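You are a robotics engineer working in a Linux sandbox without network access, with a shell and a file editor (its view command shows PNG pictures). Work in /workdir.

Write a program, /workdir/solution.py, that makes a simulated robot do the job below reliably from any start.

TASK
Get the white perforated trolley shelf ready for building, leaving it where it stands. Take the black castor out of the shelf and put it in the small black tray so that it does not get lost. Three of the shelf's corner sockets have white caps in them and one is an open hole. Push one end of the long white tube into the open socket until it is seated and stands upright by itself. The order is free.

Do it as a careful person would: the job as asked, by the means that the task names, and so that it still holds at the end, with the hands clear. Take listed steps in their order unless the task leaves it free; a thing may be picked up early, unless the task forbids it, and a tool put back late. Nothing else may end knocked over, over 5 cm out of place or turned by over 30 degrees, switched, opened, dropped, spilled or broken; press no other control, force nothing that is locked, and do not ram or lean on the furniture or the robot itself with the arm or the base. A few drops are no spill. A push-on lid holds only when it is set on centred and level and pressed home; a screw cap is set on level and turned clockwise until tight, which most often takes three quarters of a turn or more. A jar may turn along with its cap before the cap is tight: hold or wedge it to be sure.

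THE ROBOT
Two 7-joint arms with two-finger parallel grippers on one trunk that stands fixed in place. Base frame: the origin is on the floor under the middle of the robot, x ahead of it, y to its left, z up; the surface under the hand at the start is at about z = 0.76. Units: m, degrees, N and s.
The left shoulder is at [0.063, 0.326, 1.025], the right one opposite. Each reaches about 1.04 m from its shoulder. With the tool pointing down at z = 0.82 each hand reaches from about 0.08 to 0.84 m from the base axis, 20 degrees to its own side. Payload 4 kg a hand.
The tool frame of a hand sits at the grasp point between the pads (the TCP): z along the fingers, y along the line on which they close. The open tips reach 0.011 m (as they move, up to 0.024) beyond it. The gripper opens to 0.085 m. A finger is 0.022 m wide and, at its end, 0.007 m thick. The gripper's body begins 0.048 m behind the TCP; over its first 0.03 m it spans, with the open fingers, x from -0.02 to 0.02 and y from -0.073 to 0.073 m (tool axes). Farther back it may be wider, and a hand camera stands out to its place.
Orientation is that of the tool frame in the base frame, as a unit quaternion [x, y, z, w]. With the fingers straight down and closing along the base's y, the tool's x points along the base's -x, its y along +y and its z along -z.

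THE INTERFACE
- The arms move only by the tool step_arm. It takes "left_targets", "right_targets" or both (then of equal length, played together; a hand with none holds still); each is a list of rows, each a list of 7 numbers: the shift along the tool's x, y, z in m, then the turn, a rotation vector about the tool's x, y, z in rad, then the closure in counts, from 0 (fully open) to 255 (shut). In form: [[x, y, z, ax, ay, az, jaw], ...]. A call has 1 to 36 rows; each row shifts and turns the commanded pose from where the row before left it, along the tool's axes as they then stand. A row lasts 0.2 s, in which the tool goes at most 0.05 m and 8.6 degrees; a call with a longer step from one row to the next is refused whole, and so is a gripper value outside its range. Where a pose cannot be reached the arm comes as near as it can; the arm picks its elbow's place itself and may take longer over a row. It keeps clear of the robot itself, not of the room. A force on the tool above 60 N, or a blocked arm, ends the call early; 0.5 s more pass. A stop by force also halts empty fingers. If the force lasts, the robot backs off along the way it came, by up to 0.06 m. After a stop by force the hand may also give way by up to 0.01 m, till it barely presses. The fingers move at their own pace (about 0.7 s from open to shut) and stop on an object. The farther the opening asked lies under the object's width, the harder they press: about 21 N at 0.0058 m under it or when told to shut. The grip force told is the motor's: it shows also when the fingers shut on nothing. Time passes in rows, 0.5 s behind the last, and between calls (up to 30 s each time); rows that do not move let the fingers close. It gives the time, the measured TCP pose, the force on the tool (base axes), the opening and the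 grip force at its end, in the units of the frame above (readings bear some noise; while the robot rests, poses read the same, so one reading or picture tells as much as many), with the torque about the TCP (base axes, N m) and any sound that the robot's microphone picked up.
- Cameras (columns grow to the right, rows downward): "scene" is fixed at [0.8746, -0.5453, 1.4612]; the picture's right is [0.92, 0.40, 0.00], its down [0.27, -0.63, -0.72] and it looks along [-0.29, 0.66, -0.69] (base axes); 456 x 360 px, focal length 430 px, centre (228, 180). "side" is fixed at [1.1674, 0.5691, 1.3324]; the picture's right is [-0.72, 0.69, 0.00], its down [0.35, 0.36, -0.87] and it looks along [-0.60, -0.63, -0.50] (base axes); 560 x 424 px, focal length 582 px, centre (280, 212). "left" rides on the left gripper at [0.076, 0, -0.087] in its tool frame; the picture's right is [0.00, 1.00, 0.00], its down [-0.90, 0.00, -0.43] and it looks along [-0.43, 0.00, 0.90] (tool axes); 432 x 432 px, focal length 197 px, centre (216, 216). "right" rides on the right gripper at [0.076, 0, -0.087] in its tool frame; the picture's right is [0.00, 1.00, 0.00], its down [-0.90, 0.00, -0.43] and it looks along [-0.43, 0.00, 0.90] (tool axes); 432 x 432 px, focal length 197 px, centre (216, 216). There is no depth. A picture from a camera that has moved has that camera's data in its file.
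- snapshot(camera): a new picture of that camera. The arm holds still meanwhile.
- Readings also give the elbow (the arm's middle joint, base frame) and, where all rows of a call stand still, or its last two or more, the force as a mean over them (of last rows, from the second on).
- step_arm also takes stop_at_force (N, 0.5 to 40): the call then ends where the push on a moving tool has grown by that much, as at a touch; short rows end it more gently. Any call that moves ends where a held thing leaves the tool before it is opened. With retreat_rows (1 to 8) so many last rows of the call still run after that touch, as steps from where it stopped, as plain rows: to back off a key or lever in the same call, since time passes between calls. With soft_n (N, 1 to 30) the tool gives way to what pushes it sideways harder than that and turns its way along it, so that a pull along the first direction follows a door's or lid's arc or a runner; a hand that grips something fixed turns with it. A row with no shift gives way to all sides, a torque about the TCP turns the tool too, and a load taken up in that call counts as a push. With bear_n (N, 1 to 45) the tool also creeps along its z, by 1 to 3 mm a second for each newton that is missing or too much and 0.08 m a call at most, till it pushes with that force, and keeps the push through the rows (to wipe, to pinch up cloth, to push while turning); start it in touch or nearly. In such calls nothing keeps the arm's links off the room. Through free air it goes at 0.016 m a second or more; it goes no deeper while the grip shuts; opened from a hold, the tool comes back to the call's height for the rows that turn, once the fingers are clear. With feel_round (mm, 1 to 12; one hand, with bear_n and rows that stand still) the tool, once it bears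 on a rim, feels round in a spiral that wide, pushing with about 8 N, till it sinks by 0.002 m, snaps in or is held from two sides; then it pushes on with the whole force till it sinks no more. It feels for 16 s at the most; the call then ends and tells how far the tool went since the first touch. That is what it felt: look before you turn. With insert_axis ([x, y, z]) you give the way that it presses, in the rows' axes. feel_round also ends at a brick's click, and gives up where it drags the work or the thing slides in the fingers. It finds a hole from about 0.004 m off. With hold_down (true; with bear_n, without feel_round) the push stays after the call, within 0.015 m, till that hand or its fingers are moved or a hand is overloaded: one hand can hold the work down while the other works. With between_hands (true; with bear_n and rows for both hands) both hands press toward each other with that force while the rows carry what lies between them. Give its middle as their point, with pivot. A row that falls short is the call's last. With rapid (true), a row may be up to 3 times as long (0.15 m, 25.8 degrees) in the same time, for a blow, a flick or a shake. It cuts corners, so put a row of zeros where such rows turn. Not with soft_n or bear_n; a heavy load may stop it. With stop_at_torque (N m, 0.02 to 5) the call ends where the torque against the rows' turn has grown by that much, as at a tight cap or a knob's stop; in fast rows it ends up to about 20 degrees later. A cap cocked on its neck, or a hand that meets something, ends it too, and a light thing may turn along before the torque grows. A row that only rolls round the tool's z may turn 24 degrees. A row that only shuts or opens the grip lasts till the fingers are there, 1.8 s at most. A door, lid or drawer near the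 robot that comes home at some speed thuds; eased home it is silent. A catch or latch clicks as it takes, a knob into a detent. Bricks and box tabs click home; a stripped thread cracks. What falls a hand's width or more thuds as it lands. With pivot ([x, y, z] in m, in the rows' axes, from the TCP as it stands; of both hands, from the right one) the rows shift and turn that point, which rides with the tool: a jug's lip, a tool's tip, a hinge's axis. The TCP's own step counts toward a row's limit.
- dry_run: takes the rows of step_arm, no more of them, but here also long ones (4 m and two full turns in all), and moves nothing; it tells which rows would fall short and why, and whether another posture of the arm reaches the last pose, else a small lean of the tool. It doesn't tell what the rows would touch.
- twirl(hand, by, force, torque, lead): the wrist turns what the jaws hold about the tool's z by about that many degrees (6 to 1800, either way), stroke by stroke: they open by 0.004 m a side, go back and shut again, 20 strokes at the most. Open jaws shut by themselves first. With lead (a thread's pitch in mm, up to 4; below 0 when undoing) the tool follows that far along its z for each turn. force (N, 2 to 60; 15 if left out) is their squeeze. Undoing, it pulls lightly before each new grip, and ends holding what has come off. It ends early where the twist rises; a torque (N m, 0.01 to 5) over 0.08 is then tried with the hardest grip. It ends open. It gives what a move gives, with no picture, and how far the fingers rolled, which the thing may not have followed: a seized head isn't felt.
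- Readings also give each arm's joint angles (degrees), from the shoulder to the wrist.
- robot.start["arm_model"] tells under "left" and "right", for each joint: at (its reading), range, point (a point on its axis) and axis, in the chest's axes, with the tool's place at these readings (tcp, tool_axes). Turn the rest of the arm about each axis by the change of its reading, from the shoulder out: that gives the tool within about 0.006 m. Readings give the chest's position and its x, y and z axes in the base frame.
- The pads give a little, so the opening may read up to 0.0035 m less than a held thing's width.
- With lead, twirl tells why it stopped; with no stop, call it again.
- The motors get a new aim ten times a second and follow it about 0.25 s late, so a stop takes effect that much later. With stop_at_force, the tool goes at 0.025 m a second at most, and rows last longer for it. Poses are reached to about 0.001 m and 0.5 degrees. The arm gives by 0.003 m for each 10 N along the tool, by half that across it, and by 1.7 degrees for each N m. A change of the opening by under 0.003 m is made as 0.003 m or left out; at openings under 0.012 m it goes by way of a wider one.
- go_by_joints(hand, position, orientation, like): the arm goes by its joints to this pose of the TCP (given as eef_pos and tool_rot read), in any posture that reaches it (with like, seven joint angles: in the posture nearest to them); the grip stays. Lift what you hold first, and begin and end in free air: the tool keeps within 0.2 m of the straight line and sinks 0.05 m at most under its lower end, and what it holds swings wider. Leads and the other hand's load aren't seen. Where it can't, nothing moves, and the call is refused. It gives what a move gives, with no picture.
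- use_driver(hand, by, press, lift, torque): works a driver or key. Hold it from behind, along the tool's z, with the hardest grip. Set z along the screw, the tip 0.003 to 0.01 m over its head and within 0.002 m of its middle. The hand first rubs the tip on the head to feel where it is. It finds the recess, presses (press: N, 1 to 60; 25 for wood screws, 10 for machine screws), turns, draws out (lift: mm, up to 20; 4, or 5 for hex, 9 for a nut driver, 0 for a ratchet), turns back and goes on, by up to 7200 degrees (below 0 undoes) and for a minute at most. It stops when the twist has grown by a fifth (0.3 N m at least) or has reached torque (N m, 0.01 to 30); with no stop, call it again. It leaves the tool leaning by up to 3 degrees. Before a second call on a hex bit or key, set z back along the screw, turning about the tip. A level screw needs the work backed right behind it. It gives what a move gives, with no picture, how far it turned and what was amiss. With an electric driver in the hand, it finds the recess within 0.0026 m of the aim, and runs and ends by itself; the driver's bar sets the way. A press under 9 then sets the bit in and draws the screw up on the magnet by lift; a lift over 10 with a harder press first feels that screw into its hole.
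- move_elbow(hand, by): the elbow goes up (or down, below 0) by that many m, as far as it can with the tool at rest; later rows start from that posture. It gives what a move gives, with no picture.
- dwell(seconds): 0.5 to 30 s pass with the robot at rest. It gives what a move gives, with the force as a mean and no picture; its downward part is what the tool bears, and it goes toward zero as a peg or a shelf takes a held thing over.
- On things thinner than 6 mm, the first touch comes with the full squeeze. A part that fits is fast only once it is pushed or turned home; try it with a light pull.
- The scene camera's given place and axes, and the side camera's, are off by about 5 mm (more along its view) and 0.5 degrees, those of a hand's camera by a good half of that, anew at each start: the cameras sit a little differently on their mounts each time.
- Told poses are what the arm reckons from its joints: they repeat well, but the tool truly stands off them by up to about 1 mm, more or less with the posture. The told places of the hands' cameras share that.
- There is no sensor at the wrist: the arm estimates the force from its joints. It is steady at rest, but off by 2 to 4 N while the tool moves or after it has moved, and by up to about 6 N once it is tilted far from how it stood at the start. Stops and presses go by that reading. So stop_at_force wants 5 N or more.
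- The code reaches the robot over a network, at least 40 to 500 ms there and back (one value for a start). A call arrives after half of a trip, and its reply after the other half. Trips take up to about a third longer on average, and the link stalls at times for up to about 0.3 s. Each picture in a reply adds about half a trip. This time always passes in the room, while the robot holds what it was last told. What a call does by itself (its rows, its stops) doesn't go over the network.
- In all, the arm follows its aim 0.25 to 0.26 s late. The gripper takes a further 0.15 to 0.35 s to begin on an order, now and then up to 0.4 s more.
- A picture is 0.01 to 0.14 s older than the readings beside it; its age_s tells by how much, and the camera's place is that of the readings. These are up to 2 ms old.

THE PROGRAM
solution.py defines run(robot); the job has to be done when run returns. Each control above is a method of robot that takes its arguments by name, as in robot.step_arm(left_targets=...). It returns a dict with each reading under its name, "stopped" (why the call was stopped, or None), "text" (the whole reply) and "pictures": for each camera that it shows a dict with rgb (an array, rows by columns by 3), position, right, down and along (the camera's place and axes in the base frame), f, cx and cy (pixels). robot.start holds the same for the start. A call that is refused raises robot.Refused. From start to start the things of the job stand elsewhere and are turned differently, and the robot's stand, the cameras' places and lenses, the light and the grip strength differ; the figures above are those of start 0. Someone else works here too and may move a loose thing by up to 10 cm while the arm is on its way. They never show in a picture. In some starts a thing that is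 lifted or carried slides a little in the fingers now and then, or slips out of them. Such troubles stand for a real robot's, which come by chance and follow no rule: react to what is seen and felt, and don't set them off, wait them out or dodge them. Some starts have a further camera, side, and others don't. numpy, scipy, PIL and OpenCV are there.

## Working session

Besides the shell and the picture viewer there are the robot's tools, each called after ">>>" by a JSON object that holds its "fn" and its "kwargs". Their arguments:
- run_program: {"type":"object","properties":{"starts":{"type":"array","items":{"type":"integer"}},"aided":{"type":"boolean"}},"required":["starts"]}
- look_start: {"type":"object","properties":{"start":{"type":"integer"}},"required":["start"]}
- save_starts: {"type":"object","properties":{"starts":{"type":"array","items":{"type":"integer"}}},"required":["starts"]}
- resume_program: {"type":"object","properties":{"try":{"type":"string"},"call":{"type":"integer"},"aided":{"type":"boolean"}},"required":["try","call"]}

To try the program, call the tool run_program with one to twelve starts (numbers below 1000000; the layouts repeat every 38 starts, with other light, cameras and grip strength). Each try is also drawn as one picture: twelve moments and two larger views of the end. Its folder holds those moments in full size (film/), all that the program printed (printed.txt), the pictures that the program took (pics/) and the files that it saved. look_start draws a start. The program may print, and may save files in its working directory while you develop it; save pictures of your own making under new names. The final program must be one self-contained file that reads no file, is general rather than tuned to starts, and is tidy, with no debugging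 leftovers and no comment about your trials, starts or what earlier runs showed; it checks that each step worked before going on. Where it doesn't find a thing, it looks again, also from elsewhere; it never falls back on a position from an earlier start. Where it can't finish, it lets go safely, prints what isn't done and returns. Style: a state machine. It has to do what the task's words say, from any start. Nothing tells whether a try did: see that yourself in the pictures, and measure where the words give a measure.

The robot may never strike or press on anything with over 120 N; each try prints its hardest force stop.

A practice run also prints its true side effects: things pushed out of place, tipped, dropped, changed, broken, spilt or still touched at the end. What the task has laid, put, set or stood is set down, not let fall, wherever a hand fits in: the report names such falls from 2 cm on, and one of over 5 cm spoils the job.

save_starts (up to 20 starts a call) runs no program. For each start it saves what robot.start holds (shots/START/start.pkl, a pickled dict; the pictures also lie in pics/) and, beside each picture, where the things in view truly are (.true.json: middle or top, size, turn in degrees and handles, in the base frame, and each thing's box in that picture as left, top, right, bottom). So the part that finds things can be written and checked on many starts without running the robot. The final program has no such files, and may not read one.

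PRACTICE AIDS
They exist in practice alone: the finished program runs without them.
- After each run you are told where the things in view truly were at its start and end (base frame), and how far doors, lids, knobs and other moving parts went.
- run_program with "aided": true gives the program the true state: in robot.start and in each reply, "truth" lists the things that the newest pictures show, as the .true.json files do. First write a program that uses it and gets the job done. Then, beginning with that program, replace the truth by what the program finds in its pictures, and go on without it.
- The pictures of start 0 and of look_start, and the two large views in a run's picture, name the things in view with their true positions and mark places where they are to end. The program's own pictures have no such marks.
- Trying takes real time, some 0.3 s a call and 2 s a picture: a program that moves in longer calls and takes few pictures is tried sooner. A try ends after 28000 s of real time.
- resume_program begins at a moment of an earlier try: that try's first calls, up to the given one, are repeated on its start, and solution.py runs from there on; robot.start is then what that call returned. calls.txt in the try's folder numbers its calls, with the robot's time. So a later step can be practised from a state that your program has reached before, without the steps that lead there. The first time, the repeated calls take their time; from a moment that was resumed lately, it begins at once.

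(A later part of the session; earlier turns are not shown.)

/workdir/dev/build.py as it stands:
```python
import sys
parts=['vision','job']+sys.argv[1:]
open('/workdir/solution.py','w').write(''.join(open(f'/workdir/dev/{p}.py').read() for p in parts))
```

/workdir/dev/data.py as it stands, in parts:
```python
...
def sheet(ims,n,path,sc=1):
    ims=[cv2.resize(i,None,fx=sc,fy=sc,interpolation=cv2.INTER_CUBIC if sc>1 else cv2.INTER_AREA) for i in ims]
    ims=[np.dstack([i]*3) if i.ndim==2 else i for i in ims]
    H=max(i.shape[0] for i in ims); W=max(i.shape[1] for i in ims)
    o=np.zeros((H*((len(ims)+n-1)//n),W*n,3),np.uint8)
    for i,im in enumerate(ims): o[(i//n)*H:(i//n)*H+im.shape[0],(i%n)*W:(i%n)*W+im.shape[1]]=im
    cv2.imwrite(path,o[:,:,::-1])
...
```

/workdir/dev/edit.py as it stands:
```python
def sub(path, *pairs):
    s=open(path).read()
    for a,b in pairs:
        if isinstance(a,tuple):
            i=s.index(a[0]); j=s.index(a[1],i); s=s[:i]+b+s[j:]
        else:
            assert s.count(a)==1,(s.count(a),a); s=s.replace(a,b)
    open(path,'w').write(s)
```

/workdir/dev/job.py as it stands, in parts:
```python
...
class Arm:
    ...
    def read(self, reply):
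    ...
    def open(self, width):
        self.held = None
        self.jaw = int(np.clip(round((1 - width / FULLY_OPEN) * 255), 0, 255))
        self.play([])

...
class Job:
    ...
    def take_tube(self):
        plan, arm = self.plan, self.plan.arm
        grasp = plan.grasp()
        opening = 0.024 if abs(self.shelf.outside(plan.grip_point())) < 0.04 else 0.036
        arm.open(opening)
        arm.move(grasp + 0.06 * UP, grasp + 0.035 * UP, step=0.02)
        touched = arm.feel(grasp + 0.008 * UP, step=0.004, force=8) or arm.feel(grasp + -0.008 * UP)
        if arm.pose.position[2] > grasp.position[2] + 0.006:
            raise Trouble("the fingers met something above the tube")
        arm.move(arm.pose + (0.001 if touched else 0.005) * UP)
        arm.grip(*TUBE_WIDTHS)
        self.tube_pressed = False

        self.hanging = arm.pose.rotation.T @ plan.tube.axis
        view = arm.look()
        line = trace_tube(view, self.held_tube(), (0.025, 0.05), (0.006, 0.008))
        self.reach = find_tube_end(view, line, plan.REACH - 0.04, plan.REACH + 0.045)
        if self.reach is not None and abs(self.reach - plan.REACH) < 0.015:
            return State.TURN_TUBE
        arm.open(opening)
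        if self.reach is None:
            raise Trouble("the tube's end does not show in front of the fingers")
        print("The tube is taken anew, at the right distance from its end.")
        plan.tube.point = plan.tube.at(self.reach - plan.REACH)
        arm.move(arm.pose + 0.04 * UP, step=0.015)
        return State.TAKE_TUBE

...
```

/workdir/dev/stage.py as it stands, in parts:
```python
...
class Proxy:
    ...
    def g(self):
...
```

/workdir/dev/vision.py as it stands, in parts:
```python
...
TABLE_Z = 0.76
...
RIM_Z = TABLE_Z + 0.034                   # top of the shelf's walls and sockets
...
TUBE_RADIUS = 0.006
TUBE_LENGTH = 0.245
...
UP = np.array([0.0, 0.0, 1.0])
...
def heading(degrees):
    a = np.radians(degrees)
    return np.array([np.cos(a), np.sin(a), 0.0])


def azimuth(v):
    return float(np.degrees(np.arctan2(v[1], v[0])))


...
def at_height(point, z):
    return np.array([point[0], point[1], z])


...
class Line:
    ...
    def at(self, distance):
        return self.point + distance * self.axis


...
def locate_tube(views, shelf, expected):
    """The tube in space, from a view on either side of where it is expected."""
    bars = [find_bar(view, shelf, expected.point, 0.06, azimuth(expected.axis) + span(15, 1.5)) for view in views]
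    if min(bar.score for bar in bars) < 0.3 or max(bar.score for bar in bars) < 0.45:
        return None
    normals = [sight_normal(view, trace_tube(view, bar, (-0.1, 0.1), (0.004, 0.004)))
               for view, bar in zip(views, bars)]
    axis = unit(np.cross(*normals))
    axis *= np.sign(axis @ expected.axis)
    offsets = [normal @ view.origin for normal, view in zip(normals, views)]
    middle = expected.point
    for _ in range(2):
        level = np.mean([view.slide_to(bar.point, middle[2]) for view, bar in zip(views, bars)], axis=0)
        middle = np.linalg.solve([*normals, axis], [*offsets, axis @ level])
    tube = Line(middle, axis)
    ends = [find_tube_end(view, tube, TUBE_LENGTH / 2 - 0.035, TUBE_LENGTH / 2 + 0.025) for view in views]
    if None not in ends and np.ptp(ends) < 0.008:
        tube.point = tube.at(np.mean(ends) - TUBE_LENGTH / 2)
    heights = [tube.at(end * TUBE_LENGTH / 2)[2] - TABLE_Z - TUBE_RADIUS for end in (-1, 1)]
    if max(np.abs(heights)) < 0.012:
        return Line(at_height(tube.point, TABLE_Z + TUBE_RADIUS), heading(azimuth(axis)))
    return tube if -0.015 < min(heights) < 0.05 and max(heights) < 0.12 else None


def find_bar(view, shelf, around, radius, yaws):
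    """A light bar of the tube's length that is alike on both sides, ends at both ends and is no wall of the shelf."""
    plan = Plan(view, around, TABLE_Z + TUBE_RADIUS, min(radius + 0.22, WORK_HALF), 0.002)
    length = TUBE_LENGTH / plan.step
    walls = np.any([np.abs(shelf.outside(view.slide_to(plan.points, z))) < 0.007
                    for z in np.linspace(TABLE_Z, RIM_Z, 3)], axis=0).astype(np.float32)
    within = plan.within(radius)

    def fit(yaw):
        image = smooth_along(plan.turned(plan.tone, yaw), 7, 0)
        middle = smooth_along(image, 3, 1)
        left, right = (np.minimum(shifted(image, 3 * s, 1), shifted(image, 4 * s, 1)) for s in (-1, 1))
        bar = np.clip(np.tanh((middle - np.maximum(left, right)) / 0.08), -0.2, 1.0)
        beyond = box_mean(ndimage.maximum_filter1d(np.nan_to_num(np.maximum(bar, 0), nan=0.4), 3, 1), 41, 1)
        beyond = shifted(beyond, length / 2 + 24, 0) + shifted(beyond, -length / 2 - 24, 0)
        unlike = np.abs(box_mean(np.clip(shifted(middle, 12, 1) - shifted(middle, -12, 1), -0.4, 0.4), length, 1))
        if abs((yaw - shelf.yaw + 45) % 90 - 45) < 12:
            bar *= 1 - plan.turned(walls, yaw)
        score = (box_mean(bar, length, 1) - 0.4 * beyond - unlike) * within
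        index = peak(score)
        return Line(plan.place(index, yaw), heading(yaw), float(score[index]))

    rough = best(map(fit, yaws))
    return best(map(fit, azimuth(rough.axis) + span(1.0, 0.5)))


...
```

```bash
cd /workdir && python - <<'E'
import sys; sys.path.insert(0,'dev')
from edit import sub
sub('dev/vision.py',
(('    heights = [tube.at(end','def find_bar('),
'''    return settled(tube)


def settled(tube):
    """A tube whose height is known roughly, with its lower end put on the table or on the shelf's rim."""
    low, high = sorted(tube.at(end * TUBE_LENGTH / 2)[2] - TUBE_RADIUS for end in (-1, 1))
    if low < TABLE_Z - 0.03 or high > TABLE_Z + 0.12:
        return None
    support = TABLE_Z if low < TABLE_Z + 0.015 else RIM_Z
    if high - low < 0.02:
        return Line(at_height(tube.point, support + TUBE_RADIUS), heading(azimuth(tube.axis)))
    return Line(tube.point + (support - low) * UP, tube.axis)


'''))
sub('dev/job.py',
('(0.025, 0.05), (0.006, 0.008))','(0.03, 0.07), (0.005, 0.006))'),
('''        if self.reach is not None and abs(''','''        if self.reach is None and self.picks["tube"] > 2:
            print("The tube's end does not show; it is taken to be where it was seen from above.")
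            self.reach = plan.REACH
        if self.reach is not None and abs('''))
E
python dev/build.py debug; python -m pyflakes solution.py 2>&1 | head; echo built
```

```text
python3.13: No module named pyflakes
built
```

>>> {"fn": "run_program", "kwargs": {"starts": [124,125,126,127,128,129,130,131,132,133,134,135]}}

```text
start 124: the program ran to its end; ended at 171 s after 75 calls; force stops 0; side effects: none; picture: runs/022_start124/film.png
truly, at the start (base frame, m): castor middle [0.72, -0.104, 0.77], turned -90.0 degrees; make-up tray middle [0.903, -0.077, 0.772], turned -32.0 degrees; plastic tube middle [0.72, 0.17, 0.766], turned 89.0 degrees; single tray near right corner socket top [0.641, 0.07, 0.778], turned -90.0 degrees; end cap middle [0.641, -0.21, 0.786], turned -90.0 degrees; first castor swivel middle [0.72, -0.082, 0.777], turned to 0.0 degrees (shut 0.0, open 360.0); first castor wheel middle [0.72, -0.076, 0.779], turned to -94.9 degrees (shut 0.0, open 360.0); shelf tray middle [0.72, -0.07, 0.777], turned -90.0 degrees; end cap middle [0.799, -0.21, 0.786], turned -90.0 degrees; end cap middle [0.799, 0.07, 0.786], turned -90.0 degrees
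truly, at the end (base frame, m): castor middle [0.922, -0.072, 0.773], turned 15.0 degrees; make-up tray middle [0.903, -0.077, 0.772], turned -32.0 degrees; plastic tube middle [0.64, 0.07, 0.901], turned -44.0 degrees; single tray near right corner socket top [0.64, 0.07, 0.778], turned -90.0 degrees; end cap middle [0.64, -0.21, 0.786], turned -83.0 degrees; shelf tray middle [0.72, -0.07, 0.777], turned -90.0 degrees; end cap middle [0.799, 0.071, 0.786], turned -83.0 degrees; end cap middle [0.799, -0.21, 0.786], turned -83.0 degrees; first castor wheel middle [0.895, -0.08, 0.78], turned to -244.3 degrees (shut 0.0, open 360.0); first castor swivel middle [0.901, -0.078, 0.779], turned to -0.6 degrees (shut 0.0, open 360.0)
truly, parts that move: first castor swivel turns from 0 (shut) to 360 (open) degrees: 0 at the start, -0.7 to 0 on the way, -0.6 at the end; first castor wheel turns from 0 (shut) to 360 (open) degrees: -94.9 at the start, -245.1 to -94.8 on the way, -244.3 at the end
The castor is in the tray.
The tube stands in the socket.

start 125: the program ran to its end; ended at 168 s after 84 calls; force stops 0; side effects: none; picture: runs/022_start125/film.png
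truly, at the start (base frame, m): castor middle [0.67, -0.104, 0.77], turned -90.0 degrees; make-up tray middle [0.87, 0.081, 0.772], turned 78.0 degrees; plastic tube middle [0.67, 0.17, 0.766], turned 89.0 degrees; single tray near right corner socket top [0.591, 0.07, 0.778], turned -90.0 degrees; end cap middle [0.591, -0.21, 0.786], turned -90.0 degrees; end cap middle [0.749, 0.07, 0.786], turned -90.0 degrees; first castor wheel middle [0.67, -0.076, 0.779], turned to -94.9 degrees (shut 0.0, open 360.0); first castor swivel middle [0.67, -0.082, 0.777], turned to 0.0 degrees (shut 0.0, open 360.0); shelf tray middle [0.67, -0.07, 0.777], turned -90.0 degrees; end cap middle [0.749, -0.21, 0.786], turned -90.0 degrees
truly, at the end (base frame, m): castor middle [0.856, 0.086, 0.773], turned 166.0 degrees; make-up tray middle [0.87, 0.081, 0.772], turned 78.0 degrees; plastic tube middle [0.591, 0.07, 0.901], turned -45.0 degrees; single tray near right corner socket top [0.591, 0.07, 0.778], turned -90.0 degrees; shelf tray middle [0.67, -0.07, 0.777], turned -90.0 degrees; end cap middle [0.75, 0.07, 0.786], turned -83.0 degrees; end cap middle [0.59, -0.21, 0.786], turned -83.0 degrees; end cap middle [0.749, -0.211, 0.786], turned -83.0 degrees; first castor swivel middle [0.877, 0.08, 0.779], turned to 1.3 degrees (shut 0.0, open 360.0); first castor wheel middle [0.883, 0.078, 0.78], turned to -245.5 degrees (shut 0.0, open 360.0)
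truly, parts that move: first castor wheel turns from 0 (shut) to 360 (open) degrees: -94.9 at the start, -250.8 to -94.9 on the way, -245.5 at the end; first castor swivel turns from 0 (shut) to 360 (open) degrees: 0 at the start, 0 to 1.3 on the way, 1.3 at the end
The castor is in the tray.
The tube stands in the socket.

start 126: the program ran to its end; ended at 159 s after 72 calls; force stops 0; side effects: none; picture: runs/022_start126/film.png
truly, at the start (base frame, m): castor middle [0.67, -0.104, 0.77], turned -90.0 degrees; make-up tray middle [0.884, 0.059, 0.772], turned 52.0 degrees; plastic tube middle [0.67, 0.17, 0.766], turned 89.0 degrees; single tray near right corner socket top [0.591, 0.07, 0.778], turned -90.0 degrees; end cap middle [0.591, -0.21, 0.786], turned -90.0 degrees; first castor swivel middle [0.67, -0.082, 0.777], turned to 0.0 degrees (shut 0.0, open 360.0); first castor wheel middle [0.67, -0.076, 0.779], turned to -94.9 degrees (shut 0.0, open 360.0); shelf tray middle [0.67, -0.07, 0.777], turned -90.0 degrees; end cap middle [0.749, -0.21, 0.786], turned -90.0 degrees; end cap middle [0.749, 0.07, 0.786], turned -90.0 degrees
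truly, at the end (base frame, m): castor middle [0.872, 0.065, 0.773], turned 164.0 degrees; make-up tray middle [0.884, 0.059, 0.772], turned 52.0 degrees; plastic tube middle [0.591, 0.069, 0.901], turned -44.0 degrees; single tray near right corner socket top [0.591, 0.069, 0.778], turned -90.0 degrees; end cap middle [0.591, -0.211, 0.786], turned -83.0 degrees; end cap middle [0.75, 0.069, 0.786], turned -83.0 degrees; shelf tray middle [0.67, -0.071, 0.777], turned -90.0 degrees; end cap middle [0.75, -0.211, 0.786], turned -97.0 degrees; first castor swivel middle [0.893, 0.058, 0.779], turned to 0.8 degrees (shut 0.0, open 360.0); first castor wheel middle [0.899, 0.057, 0.78], turned to -244.6 degrees (shut 0.0, open 360.0)
truly, parts that move: first castor swivel turns from 0 (shut) to 360 (open) degrees: 0 at the start, 0 to 0.8 on the way, 0.8 at the end; first castor wheel turns from 0 (shut) to 360 (open) degrees: -94.9 at the start, -245.6 to -94.5 on the way, -244.6 at the end
The castor is in the tray.
The tube stands in the socket.

start 127: the program ran to its end; ended at 183 s after 80 calls; force stops 0; side effects: none; picture: runs/022_start127/film.png
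truly, at the start (base frame, m): castor middle [0.62, -0.104, 0.77], turned -90.0 degrees; make-up tray middle [0.783, -0.004, 0.772], turned 160.0 degrees; plastic tube middle [0.62, 0.17, 0.766], turned 89.0 degrees; single tray near right corner socket top [0.541, 0.07, 0.778], turned -90.0 degrees; end cap middle [0.541, -0.21, 0.786], turned -90.0 degrees; first castor swivel middle [0.62, -0.082, 0.777], turned to 0.0 degrees (shut 0.0, open 360.0); first castor wheel middle [0.62, -0.076, 0.779], turned to -94.9 degrees (shut 0.0, open 360.0); end cap middle [0.699, -0.21, 0.786], turned -90.0 degrees; shelf tray middle [0.62, -0.07, 0.777], turned -90.0 degrees; end cap middle [0.699, 0.07, 0.786], turned -90.0 degrees; lipstick cap middle [0.888, -0.244, 0.806], turned 174.0 degrees
truly, at the end (base frame, m): castor middle [0.803, 0.003, 0.773], turned 27.0 degrees; make-up tray middle [0.783, -0.004, 0.772], turned 160.0 degrees; plastic tube middle [0.541, 0.07, 0.901], turned -48.0 degrees; single tray near right corner socket top [0.541, 0.07, 0.778], turned -90.0 degrees; shelf tray middle [0.62, -0.07, 0.777], turned -90.0 degrees; end cap middle [0.7, 0.07, 0.786], turned -83.0 degrees; end cap middle [0.54, -0.211, 0.786], turned -83.0 degrees; first castor wheel middle [0.777, -0.008, 0.78], turned to -243.0 degrees (shut 0.0, open 360.0); end cap middle [0.7, -0.211, 0.786], turned -97.0 degrees; first castor swivel middle [0.783, -0.006, 0.779], turned to 1.2 degrees (shut 0.0, open 360.0)
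truly, parts that move: first castor swivel turns from 0 (shut) to 360 (open) degrees: 0 at the start, 0 to 1.2 on the way, 1.2 at the end; first castor wheel turns from 0 (shut) to 360 (open) degrees: -94.9 at the start, -245.8 to -94.9 on the way, -243 at the end
The castor is in the tray.
The tube stands in the socket.

start 128: the program ran to its end; ended at 164 s after 73 calls; force stops 0; side effects: none; picture: runs/022_start128/film.png
truly, at the start (base frame, m): castor middle [0.67, -0.154, 0.77], turned -90.0 degrees; make-up tray middle [0.87, -0.207, 0.772], turned -5.0 degrees; plastic tube middle [0.67, 0.12, 0.766], turned 89.0 degrees; single tray near right corner socket top [0.591, 0.02, 0.778], turned -90.0 degrees; end cap middle [0.591, -0.26, 0.786], turned -90.0 degrees; first castor swivel middle [0.67, -0.132, 0.777], turned to 0.0 degrees (shut 0.0, open 360.0); first castor wheel middle [0.67, -0.126, 0.779], turned to -94.9 degrees (shut 0.0, open 360.0); end cap middle [0.749, -0.26, 0.786], turned -90.0 degrees; shelf tray middle [0.67, -0.12, 0.777], turned -90.0 degrees; end cap middle [0.749, 0.02, 0.786], turned -90.0 degrees
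truly, at the end (base frame, m): castor middle [0.89, -0.204, 0.773], turned 8.0 degrees; make-up tray middle [0.87, -0.207, 0.772], turned -5.0 degrees; plastic tube middle [0.592, 0.019, 0.901], turned -50.0 degrees; single tray near right corner socket top [0.592, 0.019, 0.778], turned -90.0 degrees; shelf tray middle [0.671, -0.121, 0.777], turned -90.0 degrees; end cap middle [0.591, -0.261, 0.786], turned -83.0 degrees; end cap middle [0.751, 0.019, 0.786], turned -83.0 degrees; end cap middle [0.75, -0.261, 0.786], turned -97.0 degrees; first castor wheel middle [0.862, -0.208, 0.78], turned to -245.7 degrees (shut 0.0, open 360.0); first castor swivel middle [0.868, -0.207, 0.779], turned to -0.4 degrees (shut 0.0, open 360.0)
truly, parts that move: first castor swivel turns from 0 (shut) to 360 (open) degrees: 0 at the start, -0.4 to 0.2 on the way, -0.4 at the end; first castor wheel turns from 0 (shut) to 360 (open) degrees: -94.9 at the start, -245.7 to -94.4 on the way, -245.7 at the end
The castor is in the tray.
The tube stands in the socket.

start 129: the program ran to its end; ended at 162 s after 85 calls; force stops 0; side effects: none; picture: runs/022_start129/film.png
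truly, at the start (base frame, m): castor middle [0.67, -0.154, 0.77], turned -90.0 degrees; make-up tray middle [0.84, -0.33, 0.772], turned 2.0 degrees; plastic tube middle [0.67, 0.12, 0.766], turned 89.0 degrees; single tray near right corner socket top [0.591, 0.02, 0.778], turned -90.0 degrees; end cap middle [0.591, -0.26, 0.786], turned -90.0 degrees; first castor swivel middle [0.67, -0.132, 0.777], turned to 0.0 degrees (shut 0.0, open 360.0); first castor wheel middle [0.67, -0.126, 0.779], turned to -94.9 degrees (shut 0.0, open 360.0); shelf tray middle [0.67, -0.12, 0.777], turned -90.0 degrees; end cap middle [0.749, -0.26, 0.786], turned -90.0 degrees; end cap middle [0.749, 0.02, 0.786], turned -90.0 degrees
truly, at the end (base frame, m): castor middle [0.86, -0.323, 0.773], turned -2.0 degrees; make-up tray middle [0.84, -0.33, 0.772], turned 2.0 degrees; plastic tube middle [0.59, 0.019, 0.901], turned -50.0 degrees; single tray near right corner socket top [0.59, 0.019, 0.778], turned -90.0 degrees; shelf tray middle [0.67, -0.12, 0.777], turned -90.0 degrees; end cap middle [0.749, 0.02, 0.786], turned -83.0 degrees; end cap middle [0.59, -0.261, 0.786], turned -83.0 degrees; end cap middle [0.75, -0.26, 0.786], turned -96.0 degrees
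truly, parts that move: first castor swivel turns from 0 (shut) to 360 (open) degrees: 0 at the start, -1.3 to 0 on the way, -1.3 at the end; first castor wheel turns from 0 (shut) to 360 (open) degrees: -94.9 at the start, -240.6 to -92.4 on the way, -239.7 at the end
The castor is in the tray.
The tube stands in the socket.

start 130: the program ran to its end; ended at 179 s after 74 calls; force stops 0; side effects: none; picture: runs/022_start130/film.png
truly, at the start (base frame, m): castor middle [0.62, -0.154, 0.77], turned -90.0 degrees; make-up tray middle [0.76, -0.343, 0.772], turned 110.0 degrees; plastic tube middle [0.62, 0.12, 0.766], turned 89.0 degrees; single tray near right corner socket top [0.541, 0.02, 0.778], turned -90.0 degrees; end cap middle [0.541, -0.26, 0.786], turned -90.0 degrees; end cap middle [0.699, -0.26, 0.786], turned -90.0 degrees; end cap middle [0.699, 0.02, 0.786], turned -90.0 degrees; first castor swivel middle [0.62, -0.132, 0.777], turned to 0.0 degrees (shut 0.0, open 360.0); first castor wheel middle [0.62, -0.126, 0.779], turned to -94.9 degrees (shut 0.0, open 360.0); shelf tray middle [0.62, -0.12, 0.777], turned -90.0 degrees; eye pencil middle [0.869, -0.418, 0.835], turned -89.0 degrees; slim lipstick cap middle [0.886, -0.343, 0.828], turned 170.0 degrees; lipstick cap middle [0.887, -0.319, 0.816], turned 172.0 degrees; lip crayon middle [0.894, -0.417, 0.827], turned -91.0 degrees; lipstick cap middle [0.888, -0.294, 0.806], turned 174.0 degrees; blusher brush middle [0.914, -0.421, 0.833], turned -89.0 degrees
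truly, at the end (base frame, m): castor middle [0.783, -0.344, 0.773], turned -4.0 degrees; make-up tray middle [0.76, -0.343, 0.772], turned 110.0 degrees; plastic tube middle [0.539, 0.02, 0.901], turned -54.0 degrees; single tray near right corner socket top [0.539, 0.02, 0.778], turned -90.0 degrees; shelf tray middle [0.619, -0.12, 0.777], turned -90.0 degrees; end cap middle [0.699, 0.021, 0.786], turned -83.0 degrees; end cap middle [0.54, -0.26, 0.786], turned -83.0 degrees; end cap middle [0.699, -0.26, 0.786], turned -83.0 degrees
truly, parts that move: first castor swivel turns from 0 (shut) to 360 (open) degrees: 0 at the start, -1.1 to 0 on the way, -1.1 at the end; first castor wheel turns from 0 (shut) to 360 (open) degrees: -94.9 at the start, -244.9 to -94.9 on the way, -243.9 at the end
The castor is in the tray.
The tube stands in the socket.

start 131: the program ran to its end; ended at 197 s after 78 calls; force stops 0; side effects: none; picture: runs/022_start131/film.png
truly, at the start (base frame, m): castor middle [0.67, -0.154, 0.77], turned -90.0 degrees; make-up tray middle [0.858, -0.045, 0.772], turned -147.0 degrees; plastic tube middle [0.67, 0.12, 0.766], turned 89.0 degrees; single tray near right corner socket top [0.591, 0.02, 0.778], turned -90.0 degrees; end cap middle [0.591, -0.26, 0.786], turned -90.0 degrees; first castor swivel middle [0.67, -0.132, 0.777], turned to 0.0 degrees (shut 0.0, open 360.0); first castor wheel middle [0.67, -0.126, 0.779], turned to -94.9 degrees (shut 0.0, open 360.0); end cap middle [0.749, 0.02, 0.786], turned -90.0 degrees; shelf tray middle [0.67, -0.12, 0.777], turned -90.0 degrees; end cap middle [0.749, -0.26, 0.786], turned -90.0 degrees
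truly, at the end (base frame, m): 
truly, parts that move: first castor swivel turns from 0 (shut) to 360 (open) degrees: 0 at the start, -0.4 to 0.3 on the way, 0.3 at the end; first castor wheel turns from 0 (shut) to 360 (open) degrees: -94.9 at the start, -245.2 to -94.5 on the way, -244.5 at the end
The castor is in the tray.
The tube stands in the socket.

start 132: the program ran to its end; ended at 165 s after 80 calls; force stops 0; side effects: none; picture: runs/022_start132/film.png
truly, at the start (base frame, m): castor middle [0.67, -0.104, 0.77], turned -90.0 degrees; make-up tray middle [0.875, 0.08, 0.772], turned -91.0 degrees; plastic tube middle [0.67, 0.17, 0.766], turned 89.0 degrees; single tray near right corner socket top [0.591, 0.07, 0.778], turned -90.0 degrees; end cap middle [0.591, -0.21, 0.786], turned -90.0 degrees; first castor wheel middle [0.67, -0.076, 0.779], turned to -94.9 degrees (shut 0.0, open 360.0); first castor swivel middle [0.67, -0.082, 0.777], turned to 0.0 degrees (shut 0.0, open 360.0); shelf tray middle [0.67, -0.07, 0.777], turned -90.0 degrees; end cap middle [0.749, -0.21, 0.786], turned -90.0 degrees; end cap middle [0.749, 0.07, 0.786], turned -90.0 degrees
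truly, at the end (base frame, m): castor middle [0.86, 0.082, 0.773], turned 162.0 degrees; make-up tray middle [0.875, 0.08, 0.772], turned -91.0 degrees; plastic tube middle [0.59, 0.07, 0.901], turned -44.0 degrees; single tray near right corner socket top [0.59, 0.07, 0.778], turned -90.0 degrees; end cap middle [0.59, -0.21, 0.786], turned -83.0 degrees; shelf tray middle [0.67, -0.07, 0.777], turned -90.0 degrees; end cap middle [0.749, 0.07, 0.786], turned -83.0 degrees; end cap middle [0.749, -0.21, 0.786], turned -97.0 degrees
truly, parts that move: first castor wheel turns from 0 (shut) to 360 (open) degrees: -94.9 at the start, -247.1 to -94.5 on the way, -244.3 at the end; first castor swivel turns from 0 (shut) to 360 (open) degrees: 0 at the start, -0.8 to 0 on the way, -0.7 at the end
The castor is in the tray.
The tube stands in the socket.

start 133: the program ran to its end; ended at 153 s after 75 calls; force stops 0; side effects: none; picture: runs/022_start133/film.png
truly, at the start (base frame, m): castor middle [0.67, -0.154, 0.77], turned -90.0 degrees; make-up tray middle [0.896, 0.028, 0.772], turned 35.0 degrees; plastic tube middle [0.67, 0.12, 0.766], turned 89.0 degrees; single tray near right corner socket top [0.591, 0.02, 0.778], turned -90.0 degrees; first castor wheel middle [0.67, -0.126, 0.779], turned to -94.9 degrees (shut 0.0, open 360.0); first castor swivel middle [0.67, -0.132, 0.777], turned to 0.0 degrees (shut 0.0, open 360.0); shelf tray middle [0.67, -0.12, 0.777], turned -90.0 degrees
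truly, at the end (base frame, m): 
truly, parts that move: first castor wheel turns from 0 (shut) to 360 (open) degrees: -94.9 at the start, -245.5 to -93.7 on the way, -244.3 at the end; first castor swivel turns from 0 (shut) to 360 (open) degrees: 0 at the start, -0.8 to 0 on the way, -0.7 at the end
The castor is in the tray.
The tube stands in the socket.

start 134: the program ran to its end; ended at 186 s after 78 calls; force stops 0; side effects: none; picture: runs/022_start134/film.png
truly, at the start (base frame, m): castor middle [0.67, -0.204, 0.77], turned -90.0 degrees; make-up tray middle [0.884, -0.184, 0.772], turned 36.0 degrees; plastic tube middle [0.67, 0.07, 0.766], turned 89.0 degrees; single tray near right corner socket top [0.59, -0.03, 0.778], turned -90.0 degrees; end cap middle [0.591, -0.31, 0.786], turned -90.0 degrees; first castor swivel middle [0.67, -0.182, 0.777], turned to 0.0 degrees (shut 0.0, open 360.0); first castor wheel middle [0.67, -0.176, 0.779], turned to -94.9 degrees (shut 0.0, open 360.0); end cap middle [0.749, -0.03, 0.786], turned -90.0 degrees; shelf tray middle [0.67, -0.17, 0.777], turned -90.0 degrees; end cap middle [0.749, -0.31, 0.786], turned -90.0 degrees
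truly, at the end (base frame, m): castor middle [0.905, -0.184, 0.773], turned 11.0 degrees; make-up tray middle [0.884, -0.184, 0.772], turned 36.0 degrees; plastic tube middle [0.59, -0.03, 0.901], turned 50.0 degrees; single tray near right corner socket top [0.59, -0.03, 0.778], turned -90.0 degrees; end cap middle [0.59, -0.31, 0.786], turned -96.0 degrees; shelf tray middle [0.67, -0.17, 0.777], turned -90.0 degrees; end cap middle [0.75, -0.03, 0.786], turned -96.0 degrees; end cap middle [0.749, -0.31, 0.786], turned -97.0 degrees; first castor wheel middle [0.877, -0.189, 0.78], turned to -243.2 degrees (shut 0.0, open 360.0)
truly, parts that move: first castor swivel turns from 0 (shut) to 360 (open) degrees: 0 at the start, 0 to 0.4 on the way, 0.4 at the end; first castor wheel turns from 0 (shut) to 360 (open) degrees: -94.9 at the start, -243.8 to -94.7 on the way, -243.2 at the end
The castor is in the tray.
The tube stands in the socket.

start 135: the program ran to its end; ended at 171 s after 78 calls; force stops 0; side effects: none; picture: runs/022_start135/film.png
truly, at the start (base frame, m): castor middle [0.72, -0.104, 0.77], turned -90.0 degrees; make-up tray middle [0.876, 0.069, 0.772], turned 169.0 degrees; plastic tube middle [0.72, 0.17, 0.766], turned 89.0 degrees; single tray near right corner socket top [0.641, 0.07, 0.778], turned -90.0 degrees; end cap middle [0.641, -0.21, 0.786], turned -90.0 degrees; end cap middle [0.799, 0.07, 0.786], turned -90.0 degrees; first castor wheel middle [0.72, -0.076, 0.779], turned to -94.9 degrees (shut 0.0, open 360.0); shelf tray middle [0.72, -0.07, 0.777], turned -90.0 degrees; first castor swivel middle [0.72, -0.082, 0.777], turned to 0.0 degrees (shut 0.0, open 360.0)
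truly, at the end (base frame, m): castor middle [0.859, 0.076, 0.773], turned 164.0 degrees; make-up tray middle [0.876, 0.069, 0.772], turned 169.0 degrees; plastic tube middle [0.64, 0.07, 0.901], turned -44.0 degrees; single tray near right corner socket top [0.64, 0.07, 0.778], turned -90.0 degrees; end cap middle [0.64, -0.21, 0.786], turned -83.0 degrees; shelf tray middle [0.72, -0.07, 0.777], turned -90.0 degrees; end cap middle [0.8, 0.07, 0.786], turned -83.0 degrees; end cap middle [0.799, -0.211, 0.786], turned -84.0 degrees; first castor swivel middle [0.88, 0.07, 0.779], turned to 0.5 degrees (shut 0.0, open 360.0); first castor wheel middle [0.886, 0.068, 0.78], turned to -244.9 degrees (shut 0.0, open 360.0)
truly, parts that move: first castor wheel turns from 0 (shut) to 360 (open) degrees: -94.9 at the start, -248 to -94.2 on the way, -244.9 at the end; first castor swivel turns from 0 (shut) to 360 (open) degrees: 0 at the start, 0 to 0.6 on the way, 0.5 at the end
The castor is in the tray.
The tube stands in the socket.
```

```bash
cd /workdir && ls runs/022_start131/film | tail -4 && python - <<'E'
import sys; sys.path.insert(0,'dev')
from data import *
ims=[]
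for n in (131,133):
    d=f'runs/022_start{n}'
    V=[v for v in pickle.load(open(d+'/log.pkl','rb')) if 'pic' in v]
    ims+=[[v for v in V if v['state']=='check_tray'][-1]['pic']['rgb'][:360]]+[v['pic']['rgb'][:360] for v in V if v['state']=='check_tube'][-2:]
    ims.append(cv2.imread(sorted(glob.glob(d+'/film/*.png'))[-1])[:360,:456,::-1].copy())
sheet(ims,4,'dev/g.png',0.85)
E
for n in 131 133; do awk '/^seat_tube/{f=1} f' runs/022_start$n/detail.txt | sed 's/array//g' | cut -c1-130; done
```

```text
08_134s.png
09_162s.png
10_181s.png
11_197s.png
seat_tube t=160.0 
       l [0.5776 0.0357 0.8744] F[2.1 1.9 2.6] w0.0119 g21.3  
       l [0.5777 0.0359 0.8705] F[2.7 1.5 4. ] w0.0119 g20.7  
       l [0.5775 0.036  0.8687] F[2.2 1.  7.3] w0.0119 g20.5  
       l [0.5776 0.0359 0.867 ] F[ 2.5  0.5 12.2] w0.0119 g20.9  
       l [0.5776 0.0359 0.8667] F[ 2.4  0.7 18.1] w0.0119 g20.9  
       l [0.5775 0.0361 0.8655] F[ 2.5  0.6 22.4] w0.0119 g20.9  
       l [0.5776 0.0361 0.8606] F[ 1.8  2.4 21.5] w0.0119 g21.3  
       l [0.5777 0.0361 0.8572] F[ 3.   1.2 23. ] w0.0119 g20.8  
       l [0.5778 0.0362 0.8524] F[ 1.1  2.8 22.9] w0.0119 g21.0  
       l [0.5778 0.036  0.8527] F[1.  2.6 8.5] w0.0119 g20.7  
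check_tube t=183.0 
       l [0.5778 0.0361 0.8527] F[2.5 1.  2.8] w0.0505 g0.2  
       l [0.5457 0.0732 0.8708] F[4.1 0.7 1.8] w0.0499 g0.1  
     trace_tube Line(point=([0.589 , 0.0241, 0.794 ]), axis=([-0.0035,  0.0043,  1.    ]), score=0.7133668065071106)
     trace_tube Line(point=([0.59  , 0.0187, 0.794 ]), axis=([-0.0057, -0.0049,  1.    ]), score=0.6909953951835632)
       r [ 0.515  -0.034   1.0003] F[-0.5 -2.6  0. ] w0.0853 g0.1  
       l [0.4981 0.131  1.    ] F[1.5 0.9 2. ] w0.0499 g0.0  
seat_tube t=129.6 
       l [0.5774 0.0349 0.8756] F[-1.  -0.5  1.4] w0.012 g35.7  
       l [0.5771 0.035  0.8723] F[-0.3  0.2  4.9] w0.012 g35.8  
       l [0.5771 0.0346 0.8703] F[-0.7  0.8  8. ] w0.012 g36.0  
       l [0.5772 0.0349 0.8692] F[-0.9  0.6 14. ] w0.012 g36.0  
       l [0.5772 0.0349 0.8689] F[-1.3  1.  19.9] w0.012 g35.9  
       l [0.5773 0.0349 0.8687] F[-1.5  1.1 25.8] w0.012 g35.8  
       l [0.5771 0.0348 0.868 ] F[-1.4  1.1 30.8] w0.012 g36.0  
       l [0.5773 0.0346 0.8685] F[-1.2  2.1  6.9] w0.012 g36.2  
check_tube t=144.4 
       l [0.5772 0.0347 0.8685] F[-0.8  0.1  1.3] w0.05 g0.1  
       l [0.5458 0.0715 0.887 ] F[-1.7 -0.1  1. ] w0.05 g0.0  
     trace_tube Line(point=([0.5915, 0.0191, 0.794 ]), axis=([0., 0., 1.]), score=0.8000916838645935)
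     trace_tube Line(point=([0.5887, 0.0174, 0.794 ]), axis=([0., 0., 1.]), score=0.8610295057296753)
       r [ 0.521  -0.0411  1.    ] F[-0.4 -0.5  0.8] w0.0852 g0.0  
       l [0.498  0.1295 0.9999] F[-0.6 -0.1  0.6] w0.05 g0.1  
```

View /workdir/dev/g.png

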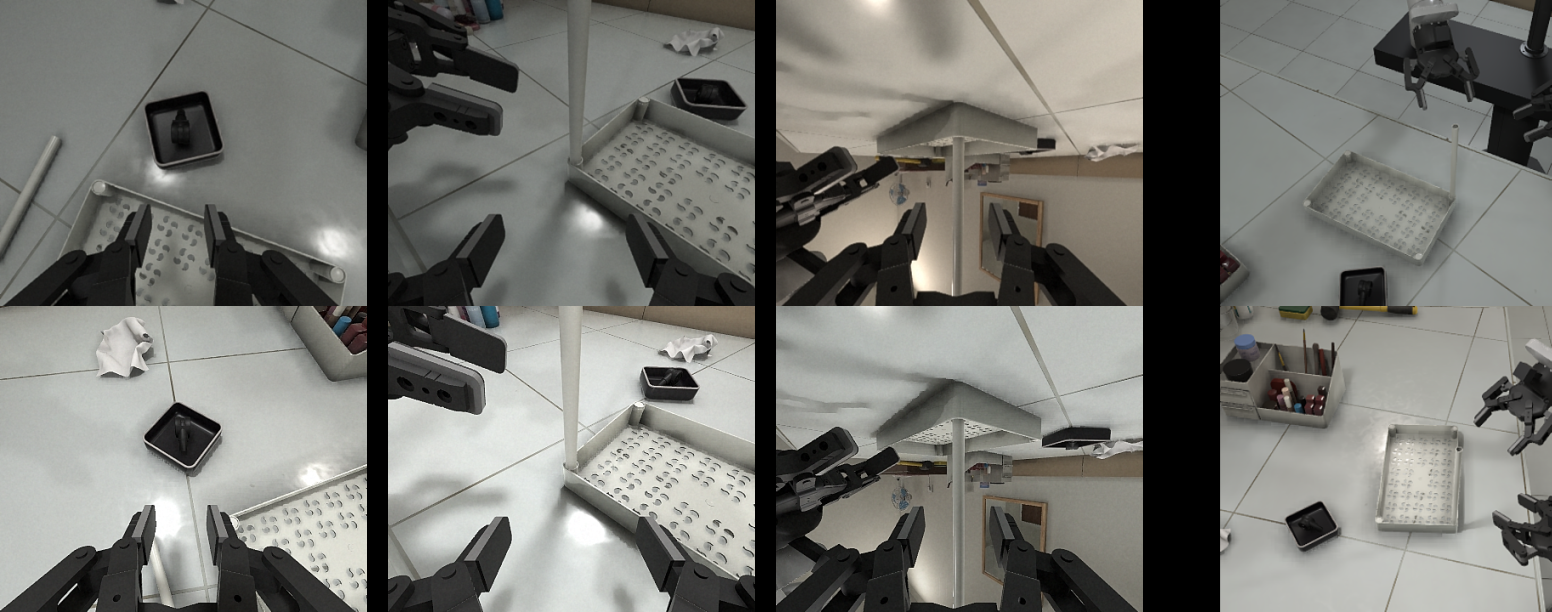

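```bash
cd /workdir && cp dev/vision.py dev/vision_v4.bak && cp dev/job.py dev/job_v4.bak && python dev/build.py && python - <<'E'
import ast,re,collections
src=open('/workdir/solution.py').read(); tree=ast.parse(src)
words=collections.Counter(re.findall(r'\w+',src))
defs=set()
for n in ast.walk(tree):
    if isinstance(n,(ast.FunctionDef,ast.ClassDef)): defs.add(n.name)
    if isinstance(n,ast.Name) and isinstance(n.ctx,ast.Store): defs.add(n.id)
    if isinstance(n,ast.Attribute) and isinstance(n.ctx,ast.Store): defs.add(n.attr)
    if isinstance(n,ast.alias): defs.add(n.asname or n.name)
print('used once:',sorted(d for d in defs if words[d]==1 and words[d.upper()]==0))
for f in ast.walk(tree):
    if isinstance(f,ast.FunctionDef):
        st={n.id for n in ast.walk(f) if isinstance(n,ast.Name) and isinstance(n.ctx,ast.Store)}|{a.arg for a in f.args.args}
        ld={n.id for n in ast.walk(f) if isinstance(n,ast.Name) and isinstance(n.ctx,ast.Load)}
        if st-ld-{'_','self'}: print('unused in',f.name,st-ld)
print('long:',[(i+1,len(l)) for i,l in enumerate(src.split('\n')) if len(l)>120], len(src.split('\n')),'lines')
print(re.findall(r'(?i).*(?:truth|open\(["\']|pickle|debug|trial|staged|aided).*',src))
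E
sed -n '/^class Job/,$p' solution.py | sed -n '1,75p;178,420p'
```

```text
used once: ['__add__']
long: [] 1302 lines
[]
class Job:
    PICKS = 8       # how often a thing is looked for and picked up
    REPEATS = 6     # how often one step may come round during one pick
    HOVER = 0.019   # of the tube's end over the socket, for the last look
    PROBES = 0.0015 * np.array([(0, 0, 0), (0, 0, 0), (1, 0, 0), (-1, 0, 0), (0, 1, 0), (0, -1, 0)])

    def __init__(self, robot):
        self.robot = robot
        self.arms = [Arm(robot, "right"), Arm(robot, "left")]
        self.visits = collections.Counter()
        self.picks = collections.Counter()
        self.castor_stowed = False
        self.tube_entered = False    # seen in the socket with the fingers off it
        self.tube_pressed = False    # felt to bear hard on the socket's bottom
        self.tube_standing = False   # both of these, and upright
        self.shelf = self.tray = self.castor = None
        self.plan = None
        self.hanging = None          # the held tube's axis in the tool frame, toward its lower end
        self.reach = None            # from the grip to that end
        self.rim_touch = None        # the pose in which that end is level with the socket's mouth

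    def run(self):
        state = State.CHOOSE
        while state is not State.DONE:
            self.visits[state] += 1
            try:
                if self.visits[state] > self.REPEATS:
                    raise Trouble("it has been tried too often")
                state = getattr(self, state.name.lower())()
            except (Trouble, self.robot.Refused) as trouble:
                print(f"{state.name}: {trouble}")
                state = self.after_trouble(state)
        print("The castor is in the tray." if self.castor_stowed else "NOT DONE: the castor is not in the tray.")
        print("The tube stands in the socket." if self.tube_standing else "NOT DONE: the tube is not seated.")

    def after_trouble(self, state):
        """A tube that may be in the socket is looked at before the hands go anywhere else."""
        at_socket = state in (State.ALIGN_TUBE, State.ENTER_SOCKET)
        if state is State.SEAT_TUBE or at_socket and not self.plan.arm.held:
            return State.CHECK_TUBE
        return State.DONE if self.visits[State.RECOVER] > 3 else State.RECOVER

    def other(self, arm):
        return self.arms[arm is self.arms[0]]

    def nearest_first(self, place):
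        return sorted(self.arms, key=lambda arm: apart(arm.shoulder, place))

    def choose(self):
        self.visits.clear()
        if not self.castor_stowed and self.picks["castor"] < self.PICKS:
            self.picks["castor"] += 1
            return State.FIND_CASTOR
        if not self.tube_entered and self.picks["tube"] < self.PICKS:
            self.picks["tube"] += 1
            return State.FIND_TUBE
        return State.DONE

    def survey(self, thing):
        """A fresh survey; after two failed picks it begins at another station."""
        for arm in self.arms:
            if not arm.held and arm.jaw:
                arm.open(FULLY_OPEN)
        return Survey(self.arms, first=max(self.picks[thing] - 2, 0))

    def let_go(self, arm):
        arm.open(arm.width + 0.016)
        arm.move(arm.pose + 0.06 * UP, step=0.015)

    # The castor -------------------------------------------------------------

    def find_castor(self):
        survey = self.survey("castor")
        self.shelf = survey.find("shelf", find_shelf)
        self.tray = survey.find("tray", find_tray)

    def find_tube(self):
        survey = self.survey("tube")
        self.shelf = survey.find("shelf with an open socket", find_shelf)
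        self.plan = self.plan_tube(survey.find("tube", find_tube, self.shelf))
        return State.LOCATE_TUBE

    def plan_tube(self, tube):
        """The handiest plan; every third pick prefers the tube's other end."""
        socket = self.shelf.socket
        for arm in self.nearest_first(socket):
            self.other(arm).step_aside()
            handy = heading(arm.bearing(tube.point) + 45 * arm.outward)
            axes = sorted((tube.axis, -tube.axis), key=lambda axis: -axis @ handy, reverse=self.picks["tube"] % 3 == 0)
            for axis in axes:
                for plan in TubePlan.variants(arm, Line(tube.point, axis), socket):
                    if plan.works(socket):
                        return plan
        raise Trouble("no hand can take the tube to the socket")

    def locate_tube(self):
        plan, arm = self.plan, self.plan.arm
        views = []
        for pose in plan.watch_tube():
            arm.move(pose)
            views.append(arm.look())
        tube = locate_tube(views, self.shelf, plan.tube)
        if tube is None:
            raise Trouble("the tube does not lie where it did")
        plan.tube = tube
        return State.TAKE_TUBE

    def take_tube(self):
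        plan, arm = self.plan, self.plan.arm
        grasp = plan.grasp()
        opening = 0.024 if abs(self.shelf.outside(plan.grip_point())) < 0.04 else 0.036
        arm.open(opening)
        arm.move(grasp + 0.06 * UP, grasp + 0.035 * UP, step=0.02)
        touched = arm.feel(grasp + 0.008 * UP, step=0.004, force=8) or arm.feel(grasp + -0.008 * UP)
        if arm.pose.position[2] > grasp.position[2] + 0.006:
            raise Trouble("the fingers met something above the tube")
        arm.move(arm.pose + (0.001 if touched else 0.005) * UP)
        arm.grip(*TUBE_WIDTHS)
        self.tube_pressed = False

        self.hanging = arm.pose.rotation.T @ plan.tube.axis
        view = arm.look()
        line = trace_tube(view, self.held_tube(), (0.03, 0.07), (0.005, 0.006))
        self.reach = find_tube_end(view, line, plan.REACH - 0.04, plan.REACH + 0.045)
        if self.reach is None and self.picks["tube"] > 2:
            print("The tube's end does not show; it is taken to be where it was seen from above.")
            self.reach = plan.REACH
        if self.reach is not None and abs(self.reach - plan.REACH) < 0.015:
            return State.TURN_TUBE
        arm.open(opening)
        if self.reach is None:
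            raise Trouble("the tube's end does not show in front of the fingers")
        print("The tube is taken anew, at the right distance from its end.")
        plan.tube.point = plan.tube.at(self.reach - plan.REACH)
        arm.move(arm.pose + 0.04 * UP, step=0.015)
        return State.TAKE_TUBE

    def held_tube(self):
        """The held tube from the grip toward its lower end, as far as it is known."""
        pose = self.plan.arm.pose
        return Line(pose.point(TUBE_GRIP), pose.rotation @ self.hanging)

    def turn_tube(self):
        arm, socket = self.plan.arm, self.shelf.socket
        for plan in TubePlan.variants(arm, self.plan.tube, socket):
            if plan.works(socket, from_afar=False):
                self.plan = plan
                arm.move(*plan.turning(), step=0.02)
                return State.BRING_TUBE
        raise Trouble("the arm has no room to turn the tube")

    def find_socket(self):
        arm = self.plan.arm
        self.withdraw(self.other(arm))
        self.carry_tube_high(self.plan.turning()[-1])
        self.shelf = self.survey("tube").find("shelf with an open socket", find_shelf)
        self.other(arm).step_aside()
        return State.BRING_TUBE

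    def bring_tube(self):
        plan, arm, socket = self.plan, self.plan.arm, self.shelf.socket
        stage = plan.stage(socket) + (self.reach - plan.REACH) * UP
        if not arm.reaches(stage):
            raise Trouble("the socket is out of reach")
        arm.move(stage, step=0.02)
        self.rim_touch = None
        watcher = self.other(arm)
        for between in (90, 100, 110, 120, 75, 130, 60):
            pose = Pose.watching(socket, plan.approach + between * arm.outward, 30, 0.14, lead=8.5)
            if watcher.reaches(pose + 0.10 * UP, pose):
                watcher.move(pose + 0.10 * UP, pose)
                return State.ALIGN_TUBE
        raise Trouble("the other hand finds no place from which to watch the socket")

    def align_tube(self):
        """Bring the tube upright over the socket, as both cameras see it."""
        arm = self.plan.arm
        guesses, radius = [self.shelf.socket] * 2, 0.02
        for _ in range(8):
            views = [arm.look(), self.other(arm).look()]
            holes = [find_hole(view, guess, radius) for view, guess in zip(views, guesses)]
            if self.rim_touch and all(hole is None for hole in holes):
                print("The tube covers the socket's mouth, and may have slid into it.")
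                return State.SEAT_TUBE
            if any(hole is None for hole in holes):
                print("The socket is not where it was.")
                return State.FIND_SOCKET
            guesses, radius = holes, 0.008
            held = self.held_tube()
            lines = [trace_tube(view, held, (0.025, self.reach - 0.01), (0.008, 0.018)) for view in views]
            if min(line.score for line in lines) < 0.45:
                raise Trouble("the tube does not show under the fingers")

            normals = np.array([sight_normal(view, line) for view, line in zip(views, lines)])
            misses = [normal @ (hole - view.origin) for normal, hole, view in zip(normals, holes, views)]
            shift = np.append(np.linalg.solve(normals[:, :2], misses), 0.0)
            axis = unit(np.cross(*normals))
            axis *= -np.sign(axis[2])
            self.hanging = arm.pose.rotation.T @ axis
            drop = self.measure_drop(views[0], lines[0], holes[0] - shift)
            gap = drop - self.reach
            self.rim_touch = arm.pose + shift + -gap * UP

            tilted = angle(axis, -UP) > 1.2
            if not tilted and np.linalg.norm(shift) < 0.0007 and gap < self.HOVER + 0.004:
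                return State.ENTER_SOCKET
            pose = arm.pose.turned(axis, -UP, held.point + drop * axis) if tilted else arm.pose
            arm.move(pose + shift, pose + shift + (self.HOVER - gap) * UP, step=0.006)
        raise Trouble("the tube does not come to hang over the socket")

    def measure_drop(self, view, line, level):
        """How far the rim lies along the tube from the grip; measures the tube's reach anew."""
        ray = level - view.origin
        drop = np.linalg.lstsq(np.column_stack([line.axis, -ray]), view.origin - line.point, rcond=None)[0][0]
        end = find_tube_end(view, line, self.reach - 0.015, min(self.reach + 0.035, drop - 0.008))
        self.reach = end or self.reach
        return drop

    def enter_socket(self):
        arm, start = self.plan.arm, self.plan.arm.pose
        target = self.rim_touch + self.PROBES[self.visits[State.ENTER_SOCKET] - 1]
        arm.move(target + 0.008 * UP, step=0.004)
        if arm.feel(target + -0.010 * UP) and self.depth() < 0.005:
            print("The tube met the socket's rim.")
            arm.move(start + 0.015 * UP, step=0.004)
            return State.ALIGN_TUBE
        return State.SEAT_TUBE

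    def depth(self):
        return self.rim_touch.position[2] - self.plan.arm.pose.position[2]

    def seat_tube(self):
        """Push until the tube bears hard on the socket's bottom, or slides in the fingers."""
        arm = self.plan.arm
        arm.play([])
        resting, entered = arm.force[2], self.depth()
        asked = push = 0.0
        while push < 26 and self.depth() < SOCKET_DEPTH + 0.010 and entered + asked < 0.055:
            arm.play(arm.rows([arm.pose + -0.004 * UP], 0.001))
            asked += 0.004
            push = max(push, arm.force[2] - resting)
            self.tube_pressed = push > 14
        arm.play(arm.rows([arm.pose + (asked - self.depth() + entered) * UP], 0.003))
        if push < 6:
            print("Nothing bore the tube's end.")
            arm.move(arm.pose + (self.depth() + self.HOVER) * UP, step=0.004)
            self.reach -= 0.01
            self.rim_touch = None
            return State.ALIGN_TUBE
        return State.CHECK_TUBE

    def check_tube(self):
        """Let go, and see from both sides whether the tube stands upright by itself."""
        arm, gripped, tube = self.plan.arm, self.plan.arm.pose, self.held_tube()
        foot = tube.at((tube.point[2] - RIM_Z) / -tube.axis[2])
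        arm.open(0.05)
        arm.move(gripped + (0.02 * UP - 0.05 * heading(self.plan.approach)), step=0.01)
        lines = [trace_tube(hand.look(), Line(foot, UP), (0.008, 0.075), (0.010, 0.014)) for hand in self.arms]
        self.tube_entered = np.mean([line.score for line in lines]) > 0.5
        if not self.tube_entered:
            raise Trouble("the tube has not stayed in the socket")
        self.tube_standing = self.tube_pressed and all(angle(line.axis, UP) < 4 for line in lines if line.score > 0.5)
        if not self.tube_standing and self.visits[State.CHECK_TUBE] < 3:
            print("The tube is not seated upright yet.")
            arm.move(gripped + 0.006 * UP, step=0.01)
            arm.grip(*TUBE_WIDTHS)
            self.rim_touch = arm.pose + (SOCKET_DEPTH - 0.004) * UP
            return State.SEAT_TUBE
        for hand in self.arms:
            self.withdraw(hand)
        return State.DONE

    # Getting out of trouble -------------------------------------------------

    def withdraw(self, arm):
        """Take an empty hand up and back the way that its fingers point."""
        back = -0.08 * arm.pose.rotation[:, 2] * (1, 1, 0)
        rise = (TABLE_Z + 0.24 - arm.pose.position[2]) * UP
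        for path in ((arm.pose + (back + 0.4 * rise), arm.pose + (back + rise)), (arm.pose + rise,)):
            if rise[2] > 0.01 and arm.reaches(*path):
                arm.move(*path)
                return

    def recover(self):
        """Set down what a hand still holds, and take the hands up."""
        for arm in sorted(self.arms, key=lambda hand: bool(hand.held)):
            if arm.held and self.visits[State.RECOVER] > 2:
                arm.feel(Pose(at_height(arm.pose.position, TABLE_Z), arm.pose.rotation), step=0.004)
                self.let_go(arm)
            elif arm.held and isinstance(self.plan, CastorPlan):
                self.put_castor_back()
            elif arm.held:
                self.put_tube_back()
            elif arm.pose.position[2] < RIM_Z + 0.05:
                arm.open(max(arm.width + 0.006, 0.036))
                arm.move(arm.pose + 0.06 * UP, step=0.015)
            self.withdraw(arm)
        return State.CHOOSE

    def put_castor_back(self):
        arm = self.plan.arm
        laying = self.plan.lay_down(self.shelf.centre)
        arm.move(arm.pose + max(laying[0].position[2] - arm.pose.position[2], 0.0) * UP)
        self.lower_castor(laying)
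        self.let_go(arm)

    def carry_tube_high(self, *path):
        """Straight up and then along a path, high enough for a tube that has slid in the fingers."""
        arm, path = self.plan.arm, [pose + 0.04 * UP for pose in path]
        arm.move(arm.pose + max(path[0].position[2] - arm.pose.position[2], 0.0) * UP, *path, step=0.02)

    def put_tube_back(self):
        arm, turning, grasp = self.plan.arm, self.plan.turning(), self.plan.grasp()
        reached = int(np.argmax([np.trace(pose.rotation.T @ arm.pose.rotation) for pose in turning]))
        self.carry_tube_high(*turning[reached::-1])
        arm.feel(grasp + 0.04 * UP, grasp + -0.004 * UP, step=0.003)
        self.let_go(arm)
```

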